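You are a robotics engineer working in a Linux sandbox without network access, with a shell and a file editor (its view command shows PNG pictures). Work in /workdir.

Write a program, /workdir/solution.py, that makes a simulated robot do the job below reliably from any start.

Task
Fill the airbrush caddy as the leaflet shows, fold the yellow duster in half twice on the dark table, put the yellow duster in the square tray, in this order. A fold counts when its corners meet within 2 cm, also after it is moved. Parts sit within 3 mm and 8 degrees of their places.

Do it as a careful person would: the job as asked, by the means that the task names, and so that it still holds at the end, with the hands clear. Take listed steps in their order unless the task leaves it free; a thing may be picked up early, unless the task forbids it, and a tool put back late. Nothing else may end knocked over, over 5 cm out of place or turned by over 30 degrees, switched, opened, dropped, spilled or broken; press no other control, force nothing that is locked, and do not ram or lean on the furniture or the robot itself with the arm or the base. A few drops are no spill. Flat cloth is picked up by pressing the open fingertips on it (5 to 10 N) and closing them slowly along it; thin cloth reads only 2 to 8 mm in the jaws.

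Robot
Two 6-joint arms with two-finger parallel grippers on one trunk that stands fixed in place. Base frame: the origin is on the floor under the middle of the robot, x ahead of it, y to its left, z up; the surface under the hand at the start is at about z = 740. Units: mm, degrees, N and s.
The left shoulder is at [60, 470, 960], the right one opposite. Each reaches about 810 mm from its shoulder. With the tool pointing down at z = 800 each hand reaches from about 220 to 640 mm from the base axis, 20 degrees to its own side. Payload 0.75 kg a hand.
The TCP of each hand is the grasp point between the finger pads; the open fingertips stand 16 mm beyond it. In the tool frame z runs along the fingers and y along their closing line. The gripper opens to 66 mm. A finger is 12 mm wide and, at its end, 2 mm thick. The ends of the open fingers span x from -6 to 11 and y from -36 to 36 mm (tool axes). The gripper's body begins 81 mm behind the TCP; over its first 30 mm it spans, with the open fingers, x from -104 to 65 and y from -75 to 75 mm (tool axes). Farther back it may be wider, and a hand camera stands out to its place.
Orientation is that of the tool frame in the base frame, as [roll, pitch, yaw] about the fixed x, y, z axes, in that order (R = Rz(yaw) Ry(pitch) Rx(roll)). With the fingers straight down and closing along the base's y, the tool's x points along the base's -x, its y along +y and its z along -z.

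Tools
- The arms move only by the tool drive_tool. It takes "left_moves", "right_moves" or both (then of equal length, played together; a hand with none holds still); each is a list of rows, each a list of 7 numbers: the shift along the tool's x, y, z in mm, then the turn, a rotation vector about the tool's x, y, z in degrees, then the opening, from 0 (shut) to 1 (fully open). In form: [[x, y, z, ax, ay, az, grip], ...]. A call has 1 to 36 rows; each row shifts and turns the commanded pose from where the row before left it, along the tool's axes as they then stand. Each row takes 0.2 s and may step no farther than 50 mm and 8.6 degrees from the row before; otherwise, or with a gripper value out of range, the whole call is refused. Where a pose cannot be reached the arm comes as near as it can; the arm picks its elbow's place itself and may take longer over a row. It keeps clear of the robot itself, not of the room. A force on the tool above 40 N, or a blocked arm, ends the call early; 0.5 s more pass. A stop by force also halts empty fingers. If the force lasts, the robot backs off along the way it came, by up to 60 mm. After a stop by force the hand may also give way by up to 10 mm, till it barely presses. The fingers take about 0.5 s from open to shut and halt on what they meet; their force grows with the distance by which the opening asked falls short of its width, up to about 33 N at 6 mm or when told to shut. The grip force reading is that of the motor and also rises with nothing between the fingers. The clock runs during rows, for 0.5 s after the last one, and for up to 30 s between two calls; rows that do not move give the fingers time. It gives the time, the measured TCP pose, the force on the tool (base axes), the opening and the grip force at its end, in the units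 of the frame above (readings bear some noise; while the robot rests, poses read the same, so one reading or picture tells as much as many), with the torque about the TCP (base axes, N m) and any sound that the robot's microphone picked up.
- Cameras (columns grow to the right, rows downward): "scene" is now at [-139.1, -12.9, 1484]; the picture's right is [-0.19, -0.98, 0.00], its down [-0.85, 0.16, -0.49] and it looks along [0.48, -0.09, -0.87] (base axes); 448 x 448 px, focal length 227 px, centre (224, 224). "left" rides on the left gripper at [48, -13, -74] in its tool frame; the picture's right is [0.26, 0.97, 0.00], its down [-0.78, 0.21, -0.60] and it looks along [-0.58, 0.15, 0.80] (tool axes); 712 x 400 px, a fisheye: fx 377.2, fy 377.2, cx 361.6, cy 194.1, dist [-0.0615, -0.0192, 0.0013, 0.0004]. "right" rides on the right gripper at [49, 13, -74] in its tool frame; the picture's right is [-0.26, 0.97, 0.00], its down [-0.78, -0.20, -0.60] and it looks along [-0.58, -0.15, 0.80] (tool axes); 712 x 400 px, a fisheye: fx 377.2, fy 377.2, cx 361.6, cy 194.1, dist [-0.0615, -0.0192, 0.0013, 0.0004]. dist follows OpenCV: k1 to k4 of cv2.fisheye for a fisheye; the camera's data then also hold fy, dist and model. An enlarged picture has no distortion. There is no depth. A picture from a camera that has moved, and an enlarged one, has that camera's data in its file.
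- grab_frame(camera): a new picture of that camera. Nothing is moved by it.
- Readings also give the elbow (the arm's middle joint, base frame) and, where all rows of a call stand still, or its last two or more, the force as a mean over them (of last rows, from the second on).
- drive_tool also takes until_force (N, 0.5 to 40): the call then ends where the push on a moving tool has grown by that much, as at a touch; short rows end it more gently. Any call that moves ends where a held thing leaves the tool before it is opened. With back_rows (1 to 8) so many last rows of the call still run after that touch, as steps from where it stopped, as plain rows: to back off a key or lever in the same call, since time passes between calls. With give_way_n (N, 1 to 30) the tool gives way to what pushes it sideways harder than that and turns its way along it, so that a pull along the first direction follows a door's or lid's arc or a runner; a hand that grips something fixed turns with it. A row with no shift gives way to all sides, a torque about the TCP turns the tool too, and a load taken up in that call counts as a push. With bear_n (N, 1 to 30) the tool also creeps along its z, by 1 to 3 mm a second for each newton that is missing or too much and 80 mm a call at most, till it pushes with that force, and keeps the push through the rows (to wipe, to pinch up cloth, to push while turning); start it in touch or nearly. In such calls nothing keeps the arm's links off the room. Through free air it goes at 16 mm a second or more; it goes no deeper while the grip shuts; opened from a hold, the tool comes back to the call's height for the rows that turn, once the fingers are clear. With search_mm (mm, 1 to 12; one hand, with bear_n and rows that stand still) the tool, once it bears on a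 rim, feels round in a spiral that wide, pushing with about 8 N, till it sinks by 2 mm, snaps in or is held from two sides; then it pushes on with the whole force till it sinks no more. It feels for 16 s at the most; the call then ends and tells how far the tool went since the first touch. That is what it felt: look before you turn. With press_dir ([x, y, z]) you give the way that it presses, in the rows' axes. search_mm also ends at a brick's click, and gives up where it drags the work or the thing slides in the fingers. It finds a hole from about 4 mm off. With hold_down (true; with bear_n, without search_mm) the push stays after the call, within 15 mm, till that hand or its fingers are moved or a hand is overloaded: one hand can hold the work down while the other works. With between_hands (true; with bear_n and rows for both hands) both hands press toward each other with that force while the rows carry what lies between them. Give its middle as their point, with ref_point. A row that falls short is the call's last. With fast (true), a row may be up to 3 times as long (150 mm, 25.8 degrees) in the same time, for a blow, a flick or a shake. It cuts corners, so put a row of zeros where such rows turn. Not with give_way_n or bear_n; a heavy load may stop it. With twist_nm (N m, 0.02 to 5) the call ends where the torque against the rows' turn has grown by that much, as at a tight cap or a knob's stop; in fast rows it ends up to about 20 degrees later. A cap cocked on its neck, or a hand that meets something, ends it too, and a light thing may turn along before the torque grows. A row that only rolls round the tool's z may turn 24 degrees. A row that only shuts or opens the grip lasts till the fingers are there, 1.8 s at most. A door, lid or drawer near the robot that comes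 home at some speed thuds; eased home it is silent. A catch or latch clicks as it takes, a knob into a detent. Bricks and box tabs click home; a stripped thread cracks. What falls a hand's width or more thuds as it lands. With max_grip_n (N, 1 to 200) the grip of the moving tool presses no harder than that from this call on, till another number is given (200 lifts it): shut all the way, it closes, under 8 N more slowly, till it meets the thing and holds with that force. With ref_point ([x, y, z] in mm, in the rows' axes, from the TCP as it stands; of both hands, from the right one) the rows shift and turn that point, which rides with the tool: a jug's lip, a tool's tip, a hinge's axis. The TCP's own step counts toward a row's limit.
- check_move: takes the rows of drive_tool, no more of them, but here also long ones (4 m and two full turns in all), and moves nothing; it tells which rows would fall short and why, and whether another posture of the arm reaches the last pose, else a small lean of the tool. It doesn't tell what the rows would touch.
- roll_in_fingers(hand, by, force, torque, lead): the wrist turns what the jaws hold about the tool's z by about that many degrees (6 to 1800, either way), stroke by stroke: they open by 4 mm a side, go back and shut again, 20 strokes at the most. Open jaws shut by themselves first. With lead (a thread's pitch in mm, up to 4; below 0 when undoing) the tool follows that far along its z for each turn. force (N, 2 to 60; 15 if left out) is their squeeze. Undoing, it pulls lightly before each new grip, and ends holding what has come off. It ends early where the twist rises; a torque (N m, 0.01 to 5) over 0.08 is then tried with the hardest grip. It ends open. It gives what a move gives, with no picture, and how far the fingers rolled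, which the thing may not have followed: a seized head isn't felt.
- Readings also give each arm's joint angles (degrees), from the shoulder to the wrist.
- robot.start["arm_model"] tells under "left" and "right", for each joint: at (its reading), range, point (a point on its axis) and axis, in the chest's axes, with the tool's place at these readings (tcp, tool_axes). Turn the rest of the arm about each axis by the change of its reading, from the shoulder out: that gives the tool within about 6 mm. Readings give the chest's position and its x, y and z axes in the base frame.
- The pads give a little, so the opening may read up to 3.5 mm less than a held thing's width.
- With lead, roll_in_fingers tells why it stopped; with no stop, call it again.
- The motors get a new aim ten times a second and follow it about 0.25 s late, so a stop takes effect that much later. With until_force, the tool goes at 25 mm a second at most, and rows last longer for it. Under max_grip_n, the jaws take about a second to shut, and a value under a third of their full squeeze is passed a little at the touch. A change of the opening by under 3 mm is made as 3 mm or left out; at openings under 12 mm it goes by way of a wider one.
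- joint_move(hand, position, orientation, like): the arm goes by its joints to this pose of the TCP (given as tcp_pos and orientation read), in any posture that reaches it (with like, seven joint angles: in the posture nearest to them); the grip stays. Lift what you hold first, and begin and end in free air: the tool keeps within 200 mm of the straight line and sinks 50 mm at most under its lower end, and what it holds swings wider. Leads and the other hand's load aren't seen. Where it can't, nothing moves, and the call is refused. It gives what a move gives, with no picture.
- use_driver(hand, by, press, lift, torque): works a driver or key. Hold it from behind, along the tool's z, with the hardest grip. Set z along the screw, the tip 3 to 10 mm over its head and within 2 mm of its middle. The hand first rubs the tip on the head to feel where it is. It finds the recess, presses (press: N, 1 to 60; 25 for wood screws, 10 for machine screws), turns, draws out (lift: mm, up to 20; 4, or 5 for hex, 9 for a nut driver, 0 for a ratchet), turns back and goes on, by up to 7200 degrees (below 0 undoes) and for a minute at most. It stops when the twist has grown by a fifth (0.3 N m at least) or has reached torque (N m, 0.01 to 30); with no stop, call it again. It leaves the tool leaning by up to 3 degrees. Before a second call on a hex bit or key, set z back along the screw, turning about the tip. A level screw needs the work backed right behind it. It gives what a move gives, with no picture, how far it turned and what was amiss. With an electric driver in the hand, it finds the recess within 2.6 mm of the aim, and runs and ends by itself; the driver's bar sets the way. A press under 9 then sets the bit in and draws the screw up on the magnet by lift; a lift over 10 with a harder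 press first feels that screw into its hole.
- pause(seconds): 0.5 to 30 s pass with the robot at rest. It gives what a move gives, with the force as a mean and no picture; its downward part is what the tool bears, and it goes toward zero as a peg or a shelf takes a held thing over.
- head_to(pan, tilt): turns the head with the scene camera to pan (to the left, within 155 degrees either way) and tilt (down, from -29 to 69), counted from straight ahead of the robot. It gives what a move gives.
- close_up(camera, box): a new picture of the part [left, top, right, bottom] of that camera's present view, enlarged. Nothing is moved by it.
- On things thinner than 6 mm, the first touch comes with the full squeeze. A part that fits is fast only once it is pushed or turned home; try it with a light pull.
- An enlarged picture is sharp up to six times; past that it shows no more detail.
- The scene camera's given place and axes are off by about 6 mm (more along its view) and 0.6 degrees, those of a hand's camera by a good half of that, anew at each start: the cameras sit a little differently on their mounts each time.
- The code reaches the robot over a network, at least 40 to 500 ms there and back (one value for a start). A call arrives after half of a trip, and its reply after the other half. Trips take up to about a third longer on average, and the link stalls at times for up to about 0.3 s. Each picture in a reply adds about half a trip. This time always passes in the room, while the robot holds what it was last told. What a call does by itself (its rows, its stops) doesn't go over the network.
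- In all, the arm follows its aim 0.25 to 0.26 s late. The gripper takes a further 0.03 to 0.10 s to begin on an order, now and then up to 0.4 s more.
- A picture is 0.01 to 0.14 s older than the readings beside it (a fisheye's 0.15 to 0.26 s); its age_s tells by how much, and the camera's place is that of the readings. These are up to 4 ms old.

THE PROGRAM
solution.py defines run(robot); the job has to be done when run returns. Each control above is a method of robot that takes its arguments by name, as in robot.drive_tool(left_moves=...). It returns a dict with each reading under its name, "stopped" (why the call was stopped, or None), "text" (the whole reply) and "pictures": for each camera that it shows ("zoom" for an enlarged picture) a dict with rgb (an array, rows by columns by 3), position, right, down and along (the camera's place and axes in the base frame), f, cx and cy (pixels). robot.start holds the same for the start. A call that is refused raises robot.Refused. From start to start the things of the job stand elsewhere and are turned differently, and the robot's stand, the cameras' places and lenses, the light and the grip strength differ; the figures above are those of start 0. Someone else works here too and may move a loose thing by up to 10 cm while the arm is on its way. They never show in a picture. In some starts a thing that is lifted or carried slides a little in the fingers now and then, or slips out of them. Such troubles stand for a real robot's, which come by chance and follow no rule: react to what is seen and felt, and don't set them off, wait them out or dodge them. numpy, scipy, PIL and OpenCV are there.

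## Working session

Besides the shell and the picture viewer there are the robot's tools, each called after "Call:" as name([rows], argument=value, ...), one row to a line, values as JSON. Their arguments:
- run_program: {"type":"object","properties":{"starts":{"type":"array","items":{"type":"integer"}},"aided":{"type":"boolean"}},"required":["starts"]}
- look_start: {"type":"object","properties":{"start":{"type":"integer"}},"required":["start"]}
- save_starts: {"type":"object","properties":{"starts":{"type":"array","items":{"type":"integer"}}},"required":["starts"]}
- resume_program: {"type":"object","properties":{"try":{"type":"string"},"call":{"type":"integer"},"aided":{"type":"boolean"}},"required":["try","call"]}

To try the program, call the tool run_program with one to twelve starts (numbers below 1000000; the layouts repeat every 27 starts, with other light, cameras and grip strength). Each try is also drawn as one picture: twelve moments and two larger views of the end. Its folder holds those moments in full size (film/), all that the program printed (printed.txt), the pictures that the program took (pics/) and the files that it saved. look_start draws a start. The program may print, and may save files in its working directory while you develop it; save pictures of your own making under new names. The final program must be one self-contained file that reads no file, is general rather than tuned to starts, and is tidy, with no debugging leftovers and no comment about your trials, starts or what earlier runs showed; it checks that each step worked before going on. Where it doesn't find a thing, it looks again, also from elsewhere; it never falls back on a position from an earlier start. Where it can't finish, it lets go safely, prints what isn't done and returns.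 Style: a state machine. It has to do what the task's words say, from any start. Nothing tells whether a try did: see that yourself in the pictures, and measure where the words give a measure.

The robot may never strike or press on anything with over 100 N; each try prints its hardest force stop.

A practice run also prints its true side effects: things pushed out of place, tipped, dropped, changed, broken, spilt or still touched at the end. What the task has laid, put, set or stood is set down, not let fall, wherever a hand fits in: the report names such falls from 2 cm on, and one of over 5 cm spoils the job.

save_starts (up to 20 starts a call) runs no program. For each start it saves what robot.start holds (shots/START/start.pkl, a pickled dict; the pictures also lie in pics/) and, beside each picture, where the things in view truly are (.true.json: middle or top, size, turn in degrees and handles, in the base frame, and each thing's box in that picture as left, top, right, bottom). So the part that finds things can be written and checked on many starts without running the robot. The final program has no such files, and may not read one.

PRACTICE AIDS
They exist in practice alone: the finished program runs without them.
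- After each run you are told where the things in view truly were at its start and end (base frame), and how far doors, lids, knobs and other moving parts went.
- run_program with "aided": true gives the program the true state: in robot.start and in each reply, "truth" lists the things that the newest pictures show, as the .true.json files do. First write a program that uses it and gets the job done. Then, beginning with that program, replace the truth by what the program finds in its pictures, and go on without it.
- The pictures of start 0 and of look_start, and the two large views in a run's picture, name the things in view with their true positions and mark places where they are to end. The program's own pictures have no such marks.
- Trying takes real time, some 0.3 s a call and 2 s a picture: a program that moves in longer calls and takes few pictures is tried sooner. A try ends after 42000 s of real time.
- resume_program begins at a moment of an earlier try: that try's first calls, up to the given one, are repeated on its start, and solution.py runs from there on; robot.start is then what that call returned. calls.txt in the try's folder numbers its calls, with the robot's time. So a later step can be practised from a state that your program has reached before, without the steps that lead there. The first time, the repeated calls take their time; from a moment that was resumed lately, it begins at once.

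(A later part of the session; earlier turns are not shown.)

```bash
cd /workdir; cat src/35_scene.py src/50_plan.py
```

```text
# --------------------------------------------------------------- the scene

class Head:
    """The scene camera, with the correction that makes the table level in its pictures."""
    DOUBT = spread(7, 0.7)

    def __init__(self, link):
        self.link, self.correction, self.tones = link, np.eye(4), np.float32([5.25, -0.04, 0])
        self.f = link.robot.start['pictures']['scene']['f']
        self.eye = np.array(link.robot.start['pictures']['scene']['position'])

    def survey(self, target, columns=3, rows=2, f=1200):
        """Turn to a point and join enlarged pictures into one view."""
        way = target - self.eye
        self.link.call('head_to', pan=float(bearing(way)), tilt=float(np.clip(90 - angle(way, -Z), 0, 68)))
        tile = int(round(448 * self.f / f))
        left, top = 224 - columns * tile // 2, 224 - rows * tile // 2
        boxes = [[left + i * tile, top + j * tile, left + (i + 1) * tile, top + (j + 1) * tile]
                 for j in range(rows) for i in range(columns)]
        view = self.stitch([self.link.call('close_up', camera='scene', box=box)['pictures']['zoom'] for box in boxes], columns)
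        self.T = view.T
        return view

    def glance(self, points):
        """One enlarged picture that holds the points, without turning the head."""
        uv = View(np.zeros((1, 1, 3), np.uint8), self.f, (224, 224), self.T).project(points)
        half = max(np.ptp(uv, axis=0).max() / 2 + 2, 38)
        centre = np.clip((uv.min(0) + uv.max(0)) / 2, half, 448 - half)
        box = np.r_[centre - half, centre + half].astype(int).tolist()
        view = self.stitch([self.link.call('close_up', camera='scene', box=box)['pictures']['zoom']], 1)
        balance(view, self.tones)
        return view

    def stitch(self, tiles, columns):
        """Join tiles, each brought to the exposure of its neighbours."""
        def gain(a, b):
            return np.median((a.mean(0) + 2) / (b.mean(0) + 2))
        images = [tile['rgb'].astype(np.float32) for tile in tiles]
        for k, image in enumerate(images):
            gains = [gain(images[k - columns][-2:], image[:2])] if k >= columns else []
            if k % columns:
                gains.append(gain(images[k - 1][:, -2:].swapaxes(0, 1), image[:, :2].swapaxes(0, 1)))
            image *= np.mean(gains or 1)
        rgb = np.vstack([np.hstack(images[k:k + columns]) for k in range(0, len(images), columns)])
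        first = tiles[0]
        return View(rgb.clip(0, 255).astype(np.uint8), first['f'], (first['cx'], first['cy']),
                    camera_pose(first) @ self.correction)

    def confirms(self, view, world):
        """Whether the caddy is still where it was."""
        caddy = world.caddy
        found = search(caddy, view, spread([2, 2, 0.3], [0.05, 0.05, 1]), world.others())
        return found.found > 0.5 and norm(twist_between(caddy.T, found.T) * (1, 1, 0, 0, 0, 2)) < 2

    def level(self, view, caddy):
        """Fit the caddy and its board, and correct the camera so that they lie flat. Gives the caddy's pose."""
        both = Compound([(CADDY, np.eye(4)), (BOARD, BOARD_FROM_CADDY)], (-91, 0, 0), 230)
        for shape, reaches in ((CADDY, (7, 5, 3.5, 2.5)), (both, (5, 3.5, 2.5, 2, 1.5)), (both, (2, 1.5))):
            H = lever(caddy[:3, 3] - view.eye)
            doubt = H @ self.DOUBT @ H.T + spread([60, 60, 0.1], [0.01, 0.01, 10])
            found = fit(Thing('caddy', shape, caddy), [view], doubt, reaches=reaches)
            if found.found < 0.4:
                raise Trouble('the caddy is not seen')
            error = self.DOUBT @ H.T @ np.linalg.solve(doubt, twist_between(caddy, found.T))
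            level = twisted(view.T, -error)
            seen = level @ inverse(view.T) @ found.T
            caddy = pose(turn(Z * bearing(seen[:3, 0])), (*seen[:2, 3], BOARD_Z))
            self.correction, view.T = self.correction @ inverse(view.T) @ level, level
        return caddy


def find_caddy(view):
    """The rough pose of the caddy, by the pattern of its holes and rings seen from above."""
    low, step, half = np.array([200, -600]), 2.0, 66
    flat = tones(view.from_above(low, (900, 800), BOARD_Z + Caddy.TOP, step)[0]) * View.EDGE_WEIGHTS
    cells = np.dstack(np.meshgrid(*[np.arange(-half, half + 1) * step] * 2, [0], indexing='ij'))
    best = (-1, None)
    for heading in range(-45, 46, 3):
        local = cells @ turn(Z * heading)
        on_top = CADDY.rack.distance(local + Z) < 0
        pattern = np.zeros(local.shape, np.float32)
        for _, ring, place, radius in KIT.values():
            out = norm(local[..., :2] - place) - radius
            pattern[out < Caddy.RING_WIDTH] = np.subtract(TONES[ring][0], TONES['wood'][0]) * View.EDGE_WEIGHTS
            pattern[out < 0] = (-0.6, 0, 0)
        pattern[on_top] -= pattern[on_top].mean(0)
        mask = on_top.astype(np.float32)
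        mean, square = (cv2.filter2D(image, -1, mask / mask.sum()) for image in (flat, flat * flat))
        match = sum(cv2.filter2D(flat[..., k], -1, pattern[..., k] * mask) for k in range(3))
        match /= np.sqrt(((square - mean * mean).sum(-1) + 0.01) * mask.sum() * (pattern[on_top] ** 2).sum())
        cell = np.unravel_index(match.argmax(), match.shape)
        if match[cell] > best[0]:
            best = (match[cell], pose(turn(Z * heading), (*(low + np.array(cell) * step), BOARD_Z)))
    note('caddy match', best[0])  # dev
    if best[0] < 0.4:
        raise Trouble('the caddy is not seen')
    return best[1]


def board_tones(view, world):
    """The board's tones in a view: the reference for that camera's colours."""
    grid = np.stack(np.meshgrid(np.linspace(-160, 10, 18), np.linspace(-140, 140, 28), 0), -1).reshape(-1, 3)
    points = carry(world.board.T, grid)
    points = points[view.visible(points, world.others())]
    if len(points) < 40:
        return None
    return np.median(sample(view.sharp, view.project(points)), 0) / View.EDGE_WEIGHTS


def balance(view, reference):
    """Set a view's reference tones; its exposure is the one that best explains the backdrops."""
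    pixels = view.sharp[::12, ::12].reshape(-1, 3) / View.EDGE_WEIGHTS - reference
    exposures = np.arange(-0.6, 0.61, 0.05, dtype=np.float32)[:, None] * np.float32(X)
    fitness = [np.log(Colours(pixels - exposure).backdrop).mean() - exposure[0] ** 2 for exposure in exposures]
    view.balance = reference + exposures[np.argmax(fitness)]


def attitudes(shape):
    """Rotations in which a part may be found, each with a cost for being unusual."""
    if shape is AIRBRUSH:
        return [(turn(Z * heading) @ turn(X * roll), 0.02) for heading in range(0, 360, 6) for roll in (0, 180)]
    return [(np.eye(3), 0)] + [(turn(Z * heading) @ turn(Y * tilt), cost)
                               for tilt, step, cost in ((24, 45, 0.08), (90, 15, 0.08)) for heading in range(0, 360, step)]


def lowered(world, thing, eye):
    """A thing moved along the line of sight to where it rests on something."""
    way = (thing.middle - eye) / (eye[2] - thing.middle[2])
    points = carry(thing.T, thing.shape.surface(4)[0])
    drops = points[:, 2].min() - TABLE_Z - np.arange(0, 40, 0.5)
    gaps = np.min([floor.distance(points + drops[:, None, None] * way).min(1) for floor in world.floors], 0)
    first = np.argmax(gaps > -1.5)
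    return thing.at(shifted(thing.T, way * drops[first + np.argmax(np.minimum(gaps[first:first + 4], -0.1))]))


def wobble(world, thing):
    """How many mm a thing is from standing steadily on what lies under it."""
    points = carry(thing.T, thing.shape.surface(3)[0])
    gaps = np.min([floor.distance(points) for floor in world.floors], 0)
    weight = carry(thing.T, thing.shape.middle + Y * 16 * (thing.shape is AIRBRUSH))
    for gap in range(1, 12):
        feet = points[gaps < gap, :2].astype(np.float32)
        if len(feet) > 2 and cv2.pointPolygonTest(cv2.convexHull(feet), tuple(weight[:2]), False) >= 0:
            break
    return gap


def merit_of(view, thing, others=()):
    """How well a thing at a pose explains a view: about 1 where it is right."""
    inside, around = view.colour_match(thing, others)
    thing.why = (view.edge_match(thing, others), inside, around)  # dev
    return view.edge_match(thing, others) + 0.7 * (min(inside, 0.75) - around)


FAINT_COLOURS = ('black', 'brass', 'steel')


class Finder:
    """Finds loose parts anywhere in a view by their colours and outlines."""

    def __init__(self, view, world):
        self.view, self.world = view, world
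        self.shrink = max(1.6 * view.scale(view.on_plane(view.size / 2, BOARD_Z)), 1)
        small = cv2.resize(view.rgb, None, fx=1 / self.shrink, fy=1 / self.shrink, interpolation=cv2.INTER_AREA)
        self.colours = Colours(tones(small) - view.balance)
        uv = (np.dstack(np.indices(small.shape[:2])[::-1]) + 0.5) * self.shrink
        ground = view.on_plane(uv, BOARD_Z + 20)
        self.open = ((world.reachable(ground) | world.reachable(view.on_plane(uv, TABLE_Z)))
                     * np.where(world.caddy.distance(ground - 10 * Z) < 0, 0.4, 1))
        self.sure = []

    def spots(self, material, count):
        """Places in the picture with a patch of a colour."""
        likeness = self.colours[material]
        score = (cv2.GaussianBlur(likeness, (0, 0), 3) - cv2.GaussianBlur(likeness, (0, 0), 12)) * self.open
        spots = (np.array([cell[::-1] for cell in peaks(score, 8, 40) if score[cell] > 0.04]).reshape(-1, 2) + 0.5) * self.shrink
        return spots[self.view.visible(self.view.on_plane(spots, TABLE_Z - 5), self.sure)][:count] if len(spots) else []

    def matches(self, name, uv, key):
        """The best fits of a part whose key colour is near a pixel, each with its merit."""
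        view, shape, reach = self.view, shape_of(name), 17
        centre = view.on_plane(uv, BOARD_Z + 10)
        scale = view.scale(centre)
        patch = Patch(view, uv, (1.6 * shape.reach + reach + 5) * scale, scale)
        points, materials = shape.surface(3)
        anchor, rough = points[materials == key].mean(0), []
        for rotation, cost in attitudes(shape):
            lying_cup = key == 'steel' and rotation[2, 2] < 0.5
            thing = Thing(name, shape, pose(rotation, centre - rotation @ (shape.middle if lying_cup else anchor)))
            score = (cv2.GaussianBlur(patch.edge_score(*view.trace(thing.T, *view.outline(thing)), reach * scale), (0, 0), 1)
                     + 0.4 * patch.colour_score(*view.coloured(thing), reach * scale))
            cell = peaks(score, 1, 1)[0]
            shift = view.on_plane(uv + patch.shifts(score)[cell], centre[2]) - centre
            rough.append((score[cell] - cost, thing.at(shifted(thing.T, shift)), cost))
        rough.sort(key=lambda match: -match[0])
        fits = [self.refined(thing, cost) for merit, thing, cost in rough[:4] if merit > max(0.3, rough[0][0] - 0.15)]
        if shape is AIRBRUSH and fits:
            best = max(fits, key=lambda match: match[0])[1]
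            rolled = [best.at(best.T @ pose(turn(X * roll))) for roll in range(0, 360, 15)]
            rolled = [thing for thing in rolled if -0.5 < thing.T[2, 1] < 0.75]
            rolled.sort(key=lambda thing: 0.02 * wobble(self.world, lowered(self.world, thing, view.eye)) - merit_of(view, thing))
            fits += [self.refined(thing, 0.02) for thing in rolled[:6]]
        return fits

    def refined(self, thing, cost):
        view = self.view
        doubt = spread([4, 4, 1], 7 if cost else 1.5)
        found = fit(lowered(self.world, thing, view.eye), [view], doubt, reaches=(7, 5, 3.5, 2.5, 2, 1.5))
        thing = lowered(self.world, thing.at(found.T), view.eye)
        sight = np.r_[unit(thing.middle - view.eye), 0, 0, 0] * (4 if cost else 1)
        thing.plain = not cost
        thing.doubt = (np.linalg.inv(np.linalg.inv(doubt) + found.information / 20) + spread([2, 2, 1], 0.7)
                       + np.outer(sight, sight))
        cost += 0.025 * max(wobble(self.world, thing) - 2, 0) + 0.15 * (self.world.caddy.distance(thing.middle - 25 * Z) < 0)
        return merit_of(view, thing, self.sure) - cost - (not self.world.reachable(thing.middle)), thing

    def find(self, names):
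        """Give each part the best match that no other part has taken."""
        taken, matches = [part for part in self.world.parts.values() if part.name not in names], []
        self.sure = list(taken)
        for name in sorted(names, key=lambda name: (key_colour(name) in FAINT_COLOURS, -shape_of(name).reach)):
            key = key_colour(name)
            own = [match for uv in self.spots(key, 10 if key in FAINT_COLOURS else 4) for match in self.matches(name, uv, key)]
            self.sure += [thing for merit, thing in sorted(own, key=lambda match: -match[0])[:1] if merit > 1.05 and key != 'steel']
            matches += own
        found = {}
        self.all = matches  # dev
        for merit, thing in sorted(matches, key=lambda match: -match[0]):
            core = carry(thing.T, thing.shape.surface(5)[0] * 0.7 + thing.shape.middle * 0.3)
            if merit > 0.6 and thing.name not in found and all(other.distance(core).min() > 0 for other in taken):
                found[thing.name] = thing
                thing.merit = merit  # dev
                taken.append(thing)
        return found


class Flat:
    """A thin thing with a closed outline in its xy plane."""

    def __init__(self, outline):
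        self.outline, self.middle, self.reach = outline, outline.mean(0), 0

    def edges(self, eye, step):
        return self.outline, unit(np.roll(self.outline, -2, 0) - np.roll(self.outline, 2, 0))


def yellow_outline(view, low, high, height):
    """The outline of the largest yellow patch in a rectangle at one height, and its area."""
    flat, covered = view.from_above(low, high, height, 1)
    likeness = Colours(tones(cv2.GaussianBlur(flat, (0, 0), 0.8)) - view.balance).yellowness * covered
    mask = cv2.morphologyEx((likeness > 0.5).astype(np.uint8), cv2.MORPH_OPEN, np.ones((3, 3), np.uint8))
    contours = cv2.findContours(mask, cv2.RETR_EXTERNAL, cv2.CHAIN_APPROX_NONE)[0]
    if not contours or max(map(cv2.contourArea, contours)) < 150:
        raise Trouble('the duster is not seen')
    contour = max(contours, key=cv2.contourArea)
    return np.c_[contour[:, 0, ::-1] + low, np.full(len(contour), height)], cv2.contourArea(contour)


def cloth_corner(view, near, outward, reach=45):
    """The duster's corner that points outward, sought round a place."""
    rim, _ = yellow_outline(view, near[:2] - reach, near[:2] + reach, near[2])
    corner = rim[np.argmax(rim @ outward)] + unit(outward)
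    if abs(corner - near).max() > reach - 3 or not view.visible(corner + np.outer((3, 6), unit(outward)), []).all():
        raise Trouble("the duster's corner is not seen")
    return corner


class Cloth:
    """The duster's outline and corners as a view shows them, taken to lie at one height."""

    def __init__(self, view, height=TABLE_Z + 1):
< truncated lines 274-339 >
... def floors(self):
        """What things may stand on."""
        return [self.table, self.board, self.caddy] + ([self.tray] if self.tray else [])

    def place(self, name):
        """The pose of a part when it is in the caddy."""
        if name == 'airbrush':
            return self.caddy.T @ Caddy.GROOVE
        return self.caddy.T @ pose(position=(*KIT[name][2], Caddy.FLOOR))

    def error(self, part):
        """Distance and angle of a part from its place."""
        goal = self.place(part.name)
        turned = norm(twist_between(goal, part.T)[3:]) if part.name == 'airbrush' else angle(part.T[:3, 2], goal[:3, 2])
        return norm(part.middle - part.at(goal).middle), turned

    def reachable(self, points):
        """Whether points are over the open table tops."""
        x, y, _ = np.moveaxis(carry(inverse(self.caddy.T), points), -1, 0)
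        return (x > -300) & (x < np.where(y > -165, 170, 25))

    def others(self, name=None):
        return [part for part in self.parts.values() if part.name != name]

    def clearance(self, poses, cloud, skip=None, off_walls=0):
        """Least distance of a cloud in the tool frame from everything, for each pose.
        The fingertips may come three times as near to what things stand on."""
        points = (cloud @ np.swapaxes(poses[:, :3, :3], 1, 2) + poses[:, None, :3, 3]).reshape(-1, 3)
        gap = np.full(len(points), 40.0)
        low = np.flatnonzero(points[:, 2] < TABLE_Z + 130)
        for thing in self.floors:
            gap[low] = np.minimum(gap[low], thing.distance(points[low]))
        gap *= np.tile(np.where(abs(cloud[:, 2] - Fingers.TIP + 4) < 7, 3, 1), len(poses))
        for thing in self.others(skip):
            near = low[((points[low] - thing.middle) ** 2).sum(1) < (thing.shape.reach + 30) ** 2]
            gap[near] = np.minimum(gap[near], thing.distance(points[near]))
        for thing in self.walls:
            gap[thing.distance(points) < off_walls] = -1
        return gap.reshape(len(poses), -1).min(1)

    def has_room(self, part):
        """Whether a part would lie flat at its pose, with room round it."""
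        points = carry(part.T, part.shape.surface(8)[0])
        on_board = self.board.distance(points * (1, 1, 0) + Z * (BOARD_Z - 5)) < 0
        return on_board.all() == on_board.any() and all(other.distance(points).min() > 14 for other in self.others(part.name) + [self.caddy])

    def free_spots(self, skip):
        """Roomy places on the board, or failing that on the duster, to put a part down for a new grip."""
        grid = np.stack(np.meshgrid(np.arange(-140, 0, 20), np.arange(-120, 121, 20), 0), -1).reshape(-1, 3)
        spots = [(point, 0) for point in carry(self.board.T, grid)]
        if self.duster is not None:
            middle = self.duster.middle
            spots += [(middle + (x, y, 0), 3) for x in range(-90, 91, 30) for y in range(-90, 91, 30)]
        points = np.array([point for point, _ in spots])
        room = np.min([thing.distance(points + 15 * Z) for thing in self.others(skip) + [self.caddy]], 0)
        chosen = []
        for index in np.argsort([extra * 30 - min(gap, 70) for gap, (_, extra) in zip(room, spots)]):
            if room[index] > 32 and all(norm(points[index] - other) > 75 for other, _ in chosen):
                chosen.append(spots[index])
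        return chosen


PLAY = 8.0      # how much wider than a part the fingers open
PAD = np.array([3.5, 0, Fingers.TIP - 3.7])     # the point of the pads that a part's axis runs through
OVER_GROOVE = 3.7       # the fingertips are on the caddy before the airbrush is at the bottom of its groove


def hand_cloud(arm, opening):
    return np.vstack([Fingers(opening).points(), hand_points(arm.side)])


class Holds:
    """The ways to hold a part, or only a given one: tool poses in its frame, widths and costs."""

    def __init__(self, shape, only=None):
        self.spins = np.array([pose(turn(Z * spin)) for spin in range(0, 1 if shape is AIRBRUSH else 360, 10)])
        if only:
            self.T, self.width, self.cost = only[0][None], np.array([only[1]]), np.zeros(1)
            return
        if shape is AIRBRUSH:
            leans, rolls = range(40, 141, 10), range(0, 360, 10)
            grips = [(BARREL_AXIS, 6.3, height, extra) for height, extra in ((-11, 0), (2, 0.3), (-28, 1.5), (36, 2))]
            grips.append((VALVE_AXIS, 5.5, 18, 2.5))
            options = [(grip, roll, side * lean) for grip in grips[:4] for roll in rolls for lean in leans for side in (1, -1)]
            options += [(grips[4], roll, lean) for roll in (0, 180) for lean in range(-180, 180, 10)]
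        else:
            shoulder = shape.z[shape.r > shape.radius - 0.3].max()
            grips = [(np.eye(4), shape.radius, shoulder - below, extra) for below, extra in ((8, 0), (4, 0.5), (14, 0.3))]
            if shape.height > shoulder + 15:
                grips.append((np.eye(4), 8.2, shoulder + 10, 3))
            leans = (0, 8, 16, 24, 32, 38, 43, 47, 51, 55, 60, 67, 78, 90)
            options = [(grip, 0, lean) for grip in grips for lean in sorted({*leans, *np.negative(leans)})]
        T = np.array([axis @ pose(pointing(roll, lean), Z * height) @ pose(position=-PAD)
                      for (axis, _, height, _), roll, lean in options])
        width, cost = np.array([(2 * grip[1], grip[3]) for grip, _, _ in options]).T
        clouds = {w: np.vstack([Fingers(w + PLAY).points(), hand_points(1), hand_points(-1)]) for w in set(width)}
        free = np.array([shape.distance(carry(tool, clouds[w])).min() > 2 for tool, w in zip(T, width)])
        self.T, self.width, self.cost = T[free], width[free], cost[free]


def posture_cost(arm, poses):
    """How awkward tool poses are for the arm; infinite where it can't take them."""
    q = arm.calibration.joints(poses)
    margin = arm.margin(q)
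    cost = (np.maximum(1 - margin / (20, 6, 10, 40, 14, 14), 0) ** 2).sum(-1) * 3
    cost += (q[..., 3] / 110) ** 2 + (q[..., 5] / 170) ** 2
    return np.where(margin.min(-1) > 0, cost, np.inf)


def best_tools(world, arm, part, holds, wanted, needs_view):
    """For each wanted hold of a part at its pose: the least cost and the tool pose that has it."""
    poses = part.T @ holds.spins[:, None] @ holds.T[None]
    lean = np.arccos(np.clip(-poses[..., 2, 2], -1, 1)) / RAD
    camera_dip = -np.arcsin(np.clip(poses[..., 2, 0], -1, 1)) / RAD
    askew = np.arcsin(np.clip(abs(poses[..., 2, 1]), 0, 1)) / RAD
    cost = (lean / 40) ** 2 + (askew / 8) ** 2 + needs_view * np.minimum(np.maximum(camera_dip - 12, 0) / 8, 3) ** 2
    cost[(lean > 62) | (askew > 40) | ~wanted] = np.inf
    open_ = np.isfinite(cost)
    cost[open_] += posture_cost(arm, poses[open_]) + 0.3 * posture_cost(arm, shifted(poses[open_], Z * 85))
    for width in set(holds.width):
        open_ = np.isfinite(cost) & (holds.width == width)
        if open_.any():
            gap = world.clearance(poses[open_], hand_cloud(arm, width + PLAY), part.name, 10)
            cost[open_] += np.where(gap > 2.5, np.maximum(10 - gap, 0) ** 2 / 8, np.inf)
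    best, columns = cost.argmin(0), np.arange(len(holds.T))
    return cost[best, columns], poses[best, columns]


class Move:
    """One arm takes a part with one hold from where it is to a goal."""

    def __init__(self, cost, arm, part, width, pick, goal, place, final):
        self.cost, self.arm, self.part, self.width = cost, arm, part, width
        self.pick, self.goal, self.place, self.final = pick, goal, place, final


class Planner:
    """Chooses the next move for a part: into its place, or to a spot from where that is easier."""
    DETOUR = 7.0

    def __init__(self, world, arms):
        self.world, self.arms, self.holds = world, arms, {}
        self.random = np.random.default_rng(0)

    def resting_poses(self, part, spot):
        """Poses in which a part may rest at a spot, each with the poses to let go at and their costs."""
        if part.shape is AIRBRUSH:
            flat = [pose(turn(Z * heading), spot + Z * BARREL.radius) for heading in range(30, 390, 30)]
            flat = [T for T in flat if self.world.has_room(part.at(T))]
            # Let go with its valve up, the airbrush rolls over by itself.
            return [(T, [(shifted(T, Z * roll / 12) @ pose(turn(X * roll)), roll / 25) for roll in (0, 25, 50, 68)])
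                    for T in flat]
        return [(pose(position=spot), [(pose(position=spot), 0)])]

    def next_move(self, part, failures):
        world = self.world
        if part.name not in self.holds:
            self.holds[part.name] = Holds(part.shape)
        holds = self.holds[part.name]
        every = np.ones(len(holds.T), bool)
        hold_cost = holds.cost + self.random.uniform(0, 1.5 * failures, len(holds.T))
        goal = shifted(world.place(part.name), Z * OVER_GROOVE * (part.shape is AIRBRUSH))
        picks = {arm: best_tools(world, arm, part, holds, every, True) for arm in self.arms}
        places = {arm: best_tools(world, arm, part.at(goal), holds, every, True) for arm in self.arms}

        def cheapest(arm, target, placing, extra, final):
            total = picks[arm][0] + placing[0] + hold_cost + extra + (arm is not self.arms[0])
            k = total.argmin()
            return Move(total[k], arm, part, holds.width[k], picks[arm][1][k], target, placing[1][k], final)

        best = min((cheapest(arm, goal, places[arm], 0, True) for arm in self.arms), key=lambda move: move.cost)
        floor = self.DETOUR + min(cost.min() for cost, _ in picks.values()) + min(cost.min() for cost, _ in places.values())
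        for spot, spot_cost in world.free_spots(part.name):
            for rest, releases in self.resting_poses(part, spot):
                if floor + spot_cost + 1.5 > best.cost:
                    continue
                onward = min((best_tools(world, arm, part.at(rest), holds, np.isfinite(places[arm][0]), True)[0]
                              + places[arm][0] + holds.cost).min() for arm in self.arms)
                for arm, (release, extra) in itertools.product(self.arms, releases):
                    extra += self.DETOUR + spot_cost + onward
                    placing = best_tools(world, arm, part.at(release), holds, picks[arm][0] + extra < best.cost, False)
                    best = min(best, cheapest(arm, release, placing, extra, False), key=lambda move: move.cost)
        if not np.isfinite(best.cost):
            raise Trouble(f'no way to take the {part.name}')
        return best

    def aside(self, arm):
        """A move that puts down, at a free spot, what the arm already holds."""
        held, moves = arm.held, []
        hold = Holds(held.shape, (inverse(held.T), arm.opening + 1))
        for spot, spot_cost in self.world.free_spots(held.name):
            for _, releases in self.resting_poses(held, spot):
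                for release, extra in releases:
                    (cost,), (tool,) = best_tools(self.world, arm, held.at(release), hold, np.ones(1, bool), False)
                    moves.append(Move(cost + spot_cost + extra, arm, held, hold.width[0], None, release, tool, False))
        best = min(moves, key=lambda move: move.cost, default=None)
        if best is None or not np.isfinite(best.cost):
            raise Trouble(f'no place to put the {held.name} down')
        return best


def raised(T, height):
    return shifted(T, Z * np.maximum(height - T[..., 2, 3], 0)[..., None])


def travel_route(world, arm, goal, opening, margin=12):
    """Up, across and down to a pose, as low as there is room for the hand and its load."""
    cloud = hand_cloud(arm, max(arm.opening, opening))
    if arm.held:
        cloud = np.vstack([cloud, carry(arm.held.T, arm.held.shape.surface(9)[0])])
    start, calibration = arm.T, arm.calibration
    heights = np.arange(min(start[2, 3], goal[2, 3]), 1150, 15)
    for height, pull in sorted(itertools.product(heights, (0, 60, 130)), key=lambda way: way[0] + 0.7 * way[1]):
        a, b = raised(start, height), raised(goal, height)
        qa, qb = calibration.joints(a), calibration.joints(b)
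        if min(arm.margin(qa).min(), arm.margin(qb).min()) < -1.4:
            continue
        count = max(row_count(a, b, 0.9), int(abs(qb - qa).max() / 5.5) + 2, pull // 10)

        def across(share):
            poses = raised(calibration.tool(qa + (qb - qa) * share[:, None]), height)
            homeward = unit((arm.chain.shoulder - poses[:, :3, 3]) * (1, 1, 0))
            return shifted(poses, homeward * pull * np.sin(np.pi * share)[:, None])

        fine = across(np.linspace(0, 1, 3 * count))
        if arm.margin(calibration.joints(fine)).min() > -1.4 and world.clearance(fine, cloud).min() > margin:
            up = straight(start, a, 0.45) if a[2, 3] > start[2, 3] + 0.5 else fine[:0]
            down = straight(b, goal) if b[2, 3] > goal[2, 3] + 0.5 else fine[:0]
            return arm.route(np.concatenate([up, across(eased(count)), down])), len(up)
    raise Trouble('no free way for the hand')


def travel(world, arm, goal, opening=None, margin=12):
    """Go to a pose over everything; the fingers take their new opening on the way across."""
    now = arm.grip * arm.WIDEST
    opening = now if opening is None else opening
    route, rising = travel_route(world, arm, goal, opening, margin)
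    if not arm.aim_known:
        if rising:
            arm.follow(route[:rising], free=False)
        arm.jump(route[rising - 1] if rising else arm.q)
        route, rising = route[rising:], 0
    arm.follow(route, np.where(np.arange(len(route)) < rising, now, opening))


def clear_above(world, arm, T, cloud, skip=None, least=25):
    """The lowest pose straight above T where a cloud has room."""
    poses = shifted(np.tile(T, (14, 1, 1)), np.outer(least + 8 * np.arange(14), Z))
    return poses[np.argmax(np.r_[world.clearance(poses, cloud, skip)[:-1] > 14, True])]


def viewpoint(world, arm, target, distance, heading, lean=0, room=50):
    """A tool pose from which the hand camera sees a target, as near to the wished one as the arm allows."""
    options = np.array(list(itertools.product(range(-180, 180, 15), range(-50, 51, 10), (1, 1.25, 1.6, 2.1))))
    poses = np.tile(np.eye(4), (len(options), 1, 1))
    poses[:, :3, :3] = hinge(Z, options[:, 0]) @ hinge(-Y, options[:, 1]) @ pointing(0)
    sight = unit((-0.36, 0.12 * arm.side, 0.93)) * distance * options[:, 2:] + arm.calibration.mount[:3, 3]
    poses[:, :3, 3] = target - (poses[:, :3, :3] @ sight[..., None])[..., 0]
    cost = (posture_cost(arm, poses) + (wrap(options[:, 0] - heading) / 30) ** 2 + ((options[:, 1] - lean) / 20) ** 2
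            + 6 * (options[:, 2] - 1))
    cost[poses[:, 2, 3] < TABLE_Z + 95 + room] = np.inf
    order = np.argsort(cost)[:min(300, np.isfinite(cost).sum())]
    if len(order):
        order = order[world.clearance(poses[order], hand_cloud(arm, arm.WIDEST)) > min(room, 35)]
    if not len(order):
        raise Trouble('no pose to look from')
    return poses[order[0]]
```

```bash
cd /workdir; cat src/60_parts.py src/80_job.py
```

```text
# ------------------------------------------------------- handling the parts

def frame_round(thing, margin):
    """Points round a thing, to frame a picture."""
    points = carry(thing.T, thing.shape.surface(12)[0])
    return np.concatenate([points + step * margin for step in (X, -X, Y, -Y)])


def frame_at(point, half):
    return point + half * np.array([X + Y, X - Y, Y - X, -X - Y])


def park(world, arm):
    """Take a hand out to its side, where it hides nothing."""
    if not arm.parked:
        goal = pose(pointing(0), (330, 540 * arm.side, 1050))
        if world is None:
            arm.jump(arm.chain.joints(goal))
        else:
            travel(world, arm, goal, arm.WIDEST)
        arm.parked = True


def withdraw(world, arm):
    """Lift an empty hand straight up from wherever it was left."""
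    if arm.T[2, 3] < BOARD_Z + 110:
        way = straight(arm.T, raised(arm.T, BOARD_Z + 110), 0.3)
        reachable = np.cumprod(arm.margin(arm.calibration.joints(way)).min(1) > -1.4) > 0
        if reachable.any():
            arm.follow(arm.route(way[reachable]), free=False)


def hover(world, arm, target, distance, turned=0, lean=0):
    """Bring the hand camera over a target, at a distance that is safe for what is known of the arm."""
    heading = bearing(target - arm.chain.shoulder) + turned
    unsure = arm.uncertainty(viewpoint(world, arm, target, distance, heading, lean, 20))
    goal = viewpoint(world, arm, target, distance, heading, lean, min(10 + 3 * unsure, 80))
    travel(world, arm, goal, arm.WIDEST, min(12 + 2 * unsure, 35))


def calibrate(world, arm):
    """Learn how the hand truly lies from views of the caddy and of the fingertips."""
    target = carry(world.caddy.T, (10, 0, Caddy.TOP))
    frame = carry(world.caddy.T, list(itertools.product((-150, 110), (-150, 150), (15,))))
    views, fingertips = 0, False
    for turned, lean in ((0, 10), (50, 10), (-155, -25), (-40, 20), (20, 0), (0, 25)):
        hover(world, arm, target, 250, turned, lean)
        fingertips = fingertips or arm.find_fingertips()
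        view = arm.look(frame)
        if arm.observe(view, world.caddy, world.others()) is not None:
            views, reference = views + 1, board_tones(view, world)
            arm.tones = arm.tones if reference is None else reference
        note('calibrate', arm.name, views, fingertips, arm.tones, arm.calibration.state[:6])  # dev
        if views >= 3 and fingertips:
            break
    if not views:
        raise Trouble(f'the {arm.name} hand does not see the caddy')
    arm.calibrated = True


def calibrate_over_duster(world, arm, views):
    """Extend what is known of the arm to its postures over the duster."""
    for turned, lean in ((0, 0), (-50 * arm.side, 15), (40 * arm.side, -10))[:views]:
        hover(world, arm, world.duster.middle, 260, turned, lean)
        arm.observe(arm.look(world.duster.corners), world.duster.landmark(), world.others())


def examine(world, arm, name):
    """Find out from close by how a part lies."""
    part = world.parts[name]
    for turned in (0, -70 * arm.side, 50 * arm.side):
        hover(world, arm, part.middle, 130 + part.shape.reach, turned)
        view = arm.look(frame_at(part.middle, part.shape.reach + 22))
        seen = Finder(view, world).find([name]).get(name)
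        if seen is not None and norm(seen.middle - part.middle) < 40:
            seen.plain, world.parts[name] = True, seen
            return
    raise Trouble(f'the {name} is not where it was seen')


def matching_tool(tool, held, goal):
    """The tool pose nearest to `tool` that puts a held part at a goal pose."""
    if held.shape is AIRBRUSH:
        return goal @ inverse(held.T)
    rotation = swing(tool[:3, :3] @ held.T[:3, 2], goal[:3, 2]) @ tool[:3, :3]
    return pose(rotation, goal[:3, 3] - rotation @ held.T[:3, 3])


class Handler:
    """Carries out one move of a part."""
    SQUEEZE = 20
    DEPTH = Caddy.TOP - Caddy.FLOOR

    def __init__(self, world, move):
        self.world, self.move, self.arm, self.name = world, move, move.arm, move.part.name
        self.opening = move.width + PLAY

    def run(self):
        self.take()
        self.put()

    def put(self):
        self.bring()
        if self.move.final and self.name in KIT:
            self.seat()
        else:
            self.set_down()
        self.release()

    def sight(self, margin):
        """Look at the part where it is expected, and note where it is."""
        arm, world, expected = self.arm, self.world, self.world.parts[self.name]
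        view, others = arm.look(frame_round(expected, margin)), world.others(self.name) + [world.caddy]
        seen = arm.observe(view, expected, others)
        note('  merit', seen and merit_of(view, seen, others), seen and np.array(seen.why), view.balance)  # dev
        if seen is None or view.edge_match(seen, others) < 0.25:
            raise Trouble(f'the {self.name} is not where it was expected')
        world.parts[self.name] = seen
        return seen

    def take(self):
        arm, world, part = self.arm, self.world, self.move.part
        held = part.at(inverse(self.move.pick) @ part.T)
        unsure = arm.uncertainty(self.move.pick)
        tool, wide = self.move.pick, min(self.opening + 24, arm.WIDEST)
        travel(world, arm, clear_above(world, arm, tool, hand_cloud(arm, wide), least=38 + 3 * unsure), wide)
        tool = matching_tool(tool, held, self.sight(10 + 2 * unsure).T)
        arm.move(shifted(tool, Z * 24), self.opening)
        arm.settle(shifted(tool, Z * 24), within=1.5)
        part = self.sight(8)
        tool = matching_tool(tool, held, part.T)
        arm.move(shifted(tool, Z), pace=0.3)
        arm.settle(tool, PAD, within=0.9)
        note('at grasp', unsure, arm.miss(tool, PAD))  # dev
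        if norm(arm.miss(tool, PAD)) > 4:
            raise Trouble(f'the fingers do not get round the {self.name}')
        held = part.at(inverse(arm.T) @ part.T)
        arm.follow([arm.q] * 5, 0, False, max_grip_n=self.SQUEEZE)
        note('closed', arm.opening, self.move.width, arm.read('grasp_force'))  # dev
        if abs(arm.opening + 1 - self.move.width) > 3.5:
            arm.set_opening(self.opening)
            raise Trouble(f'the fingers did not close on the {self.name}')
        arm.held = held.at(shifted(held.T, -Y * held.middle[1])) if held.shape is not AIRBRUSH else held
        del world.parts[self.name]

    def inspect(self, doubt):
        """Measure, in one picture, the caddy and how the part sits in the fingers."""
        arm, world = self.arm, self.world
        arm.check_hold(self.move.width)
        load = arm.held.at(arm.T @ arm.held.T)
        frame = frame_round(load, 6)
        if self.move.final:
            frame = np.vstack([frame, self.move.goal[:3, 3] + [(x, y, 12) for x in (-42, 42) for y in (-55, 55)]])
        view = arm.look(frame)
        if self.move.final and arm.observe(view, world.caddy, world.others() + [load], least=0.4) is None:
            raise Trouble('the caddy is not where it was')
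        load = arm.held.at(arm.T @ arm.held.T)
        pad = lever(load.T[:3, 3] - carry(arm.T, PAD))
        doubt = pad @ spread(np.multiply((1, 0.4, 1), doubt), np.multiply((0.6, 2.5, 0.6), doubt), arm.T[:3, :3]) @ pad.T
        found = search(load, view, doubt, world.others() + [world.caddy])
        note('in hand', twist_between(arm.held.T, inverse(arm.T) @ found.T), round(found.found, 2), arm.opening)  # dev
        if found.found < 0.35:
            raise Trouble(f'the {self.name} is not seen in the fingers')
        arm.held = load.at(inverse(arm.T) @ found.T)

    def tool_at(self, height):
        """The tool pose that holds the part this high over its goal."""
        return shifted(matching_tool(self.move.place, self.arm.held, self.move.goal), Z * height)

    def height(self):
        return (self.arm.T @ self.arm.held.T)[2, 3] - self.move.goal[2, 3]

    def bring(self):
        arm, world = self.arm, self.world
        cloud = np.vstack([hand_cloud(arm, self.move.width), carry(arm.held.T, arm.held.shape.surface(9)[0])])
        travel(world, arm, clear_above(world, arm, self.tool_at(0), cloud))
        self.inspect(2)

    def seat(self):
        """Line the part up over its hole and lower it to the bottom."""
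        arm, depth = self.arm, self.DEPTH
        for attempt in range(4):
            arm.move(self.tool_at(depth + 6), pace=0.4)
            self.inspect(0.7)
            foot = arm.held.T[:3, 3]
            arm.move(self.tool_at(depth + 3), pace=0.3)
            arm.settle(self.tool_at(depth + 2.5), foot)
            note('over hole', arm.miss(self.tool_at(depth + 2.5), foot))  # dev
            arm.move(self.tool_at(depth - 6), pace=0.1, free=False)
            note('entered', self.height(), arm.miss(self.tool_at(0), foot), arm.read('wrist_force'))  # dev
            if self.height() > depth - 3 and attempt:
                arm.bear(6, search_mm=4)
                note('searched', self.height(), arm.miss(self.tool_at(0), foot), arm.link.readings['text'][:400])  # dev
            if 1 < self.height() < depth - 3:
                arm.move(self.tool_at(-2), pace=0.15, free=False)
                note('bottom', self.height(), arm.miss(self.tool_at(0), foot), arm.read('wrist_force'))  # dev
            if self.height() < 3:
                return
        raise Trouble(f'the {self.name} does not go into its place')

    def set_down(self):
        """Lower the part until it stands."""
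        arm = self.arm
        arm.move(self.tool_at(7), pace=0.4)
        self.inspect(0.7)
        arm.move(self.tool_at(3), pace=0.3)
        arm.settle(self.tool_at(2.5), arm.held.T[:3, 3], 0.6 if self.move.final else 1.5)
        arm.move(self.tool_at(-0.5), pace=0.1, free=False)
        note('set down', self.height(), arm.miss(self.tool_at(0), PAD))  # dev

    def release(self):
        """Open the fingers, draw back and see how the part has come to rest."""
        arm, world = self.arm, self.world
        arm.check_hold(self.move.width)
        expected = Thing(self.name, arm.held.shape, world.place(self.name) if self.move.final else self.move.goal)
        arm.follow([arm.q] * 3, np.linspace(self.move.width, self.opening, 3), False)
        arm.held, world.parts[self.name] = None, expected
        arm.move(clear_above(world, arm, arm.T, hand_cloud(arm, self.opening), least=30), pace=0.25)
        if self.move.final or self.name in KIT:
            self.sight(14)
        else:
            expected.plain = False


# ----------------------------------------------------------------- the job

class Job:
    """The state machine. Each state is a method that gives the next state."""
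    PARTS = ['airbrush', *KIT]
    WORK_AREA = [np.array([500, y, BOARD_Z]) for y in (130, -250, 480)]

    def __init__(self, robot):
        self.link = Link(robot)
        self.head, self.arms = Head(self.link), [Arm(self.link, name) for name in ('left', 'right')]
        self.world = self.planner = self.view = None
        self.placed, self.failures, self.undone = [], Counter(), []

    def run(self, state):
        while state is not None:
            save_job(self, state.__name__)  # dev
            try:
                state = state()
            except Trouble as trouble:
                note('TROUBLE', state.__name__, trouble)  # dev
                state = self.after(trouble, state)
        if self.undone:
            print('Not done:', '; '.join(self.undone))

    @property
    def waiting(self):
        """The parts that still have to go in, in the leaflet's order."""
        return [name for name in self.PARTS if name not in self.placed and self.failures[name] < 7]

    def after(self, trouble, state):
        """Count a failure and choose the state that recovers from it."""
        if state == self.fill and self.waiting:
            self.failures[self.waiting[0]] += 1
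            return self.free_hands
        self.failures[state.__name__] += 1
        if self.failures[state.__name__] < 4:
            return self.free_hands
        self.undone.append(str(trouble))
        return None

    def alone(self, arm):
        """Get one arm ready to work, with the other out of its way."""
        for other in self.arms:
            if other is not arm:
                park(self.world, other)
        if not arm.calibrated:
            calibrate(self.world, arm)
            if arm.side < 0 and self.world.duster is not None:
                calibrate_over_duster(self.world, arm, 2)
        return arm

    def look_over(self, target):
        """A view of the scene camera with both hands out of it."""
        for arm in self.arms:
            park(self.world, arm)
        view = self.head.survey(target)
        balance(view, self.head.tones)
        return view

    def locate_caddy(self):
        for target in self.WORK_AREA:
            view = self.look_over(target)
            try:
                if self.world is not None and self.head.confirms(view, self.world):
                    return view
                caddy = self.head.level(view, find_caddy(view))
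            except Trouble:
                continue
            if self.world is None:
                self.world = World(caddy)
                self.planner = Planner(self.world, self.arms)
            self.world.set_caddy(caddy)
            for name in self.placed:
                self.world.parts[name] = self.world.parts[name].at(self.world.place(name))
            reference = board_tones(view, self.world)
            self.head.tones = view.balance = self.head.tones if reference is None else reference
            return view
        raise Trouble('the caddy is not found')

    def survey(self):
        """Find the caddy, the duster and every part that is not yet in its place."""
        view = self.locate_caddy()
        world = self.world
        try:
            world.duster = Cloth(view)
        except Trouble:
            world.duster = None
        loose = [name for name in self.PARTS if name not in self.placed]
        world.parts = {name: world.parts[name] for name in self.placed}
        for name in loose:
            part = Thing(name, shape_of(name), world.place(name))
            if self.failures[name] and merit_of(view, part, world.others() + [world.caddy]) > 0.85:
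                world.parts[name] = part
        world.parts.update(Finder(view, world).find([name for name in loose if name not in world.parts]))
        return self.fill if all(name in world.parts for name in self.waiting) else self.seek

    def seek(self):
        """Look for missing parts to both sides, then from above with a hand camera."""
        world = self.world
        spots = carry(world.caddy.T, [(x, y, 0) for y in (0, 190, -190, -380) for x in (-190, -20)])
        for index, target in enumerate(self.WORK_AREA[1:] + list(spots)):
            missing = [name for name in self.waiting if name not in world.parts]
            if not missing:
                break
            if index < 2:
                view = self.look_over(target)
            else:
                arm = self.alone(self.arms[int(target[1] < -100)])
                hover(world, arm, target, 300)
                view = arm.look(frame_at(target, 130))
            world.parts.update(Finder(view, world).find(missing))
        return self.fill

    def fill(self):
        """Take the next part one move nearer to its place."""
        if not self.waiting:
            return self.finish
        name, world = self.waiting[0], self.world
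        if name not in world.parts:
            raise Trouble(f'the {name} is not found')
        if not world.parts[name].plain:
            examine(world, self.alone(self.arms[int(world.parts[name].middle[1] < -120)]), name)
        move = self.planner.next_move(world.parts[name], self.failures[name])
        note('PLAN', name, move.arm.name, move.final, move.cost, move.width, move.pick[:3, 2], move.goal[:3, 3], move.arm.calibration.joints(move.pick), move.arm.calibration.joints(move.place))  # dev
        self.alone(move.arm)
        Handler(world, move).run()
        self.failures[name] += 0.5
        off, turned = world.error(world.parts[name])
        note('RESULT', name, round(off, 1), round(turned, 1))  # dev
        if off < 2.7 and turned < 6:
            world.parts[name] = world.parts[name].at(world.place(name))
            self.placed.append(name)
        return self.fill

    def free_hands(self):
        """Put down what a hand still holds and draw it back."""
        for arm in self.arms:
            if arm.held is not None and arm.opening > 5:
                Handler(self.world, self.planner.aside(arm)).put()
            arm.held = None
            if not arm.parked and self.world is not None:
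                withdraw(self.world, arm)
        return self.survey

    def finish(self):
        for arm in self.arms:
            park(self.world, arm)
        self.undone += [f'the {name} is not in the caddy' for name in self.PARTS if name not in self.placed]
        return None


def run(robot):
    job = Job(robot)
    job.run(job.survey)
```

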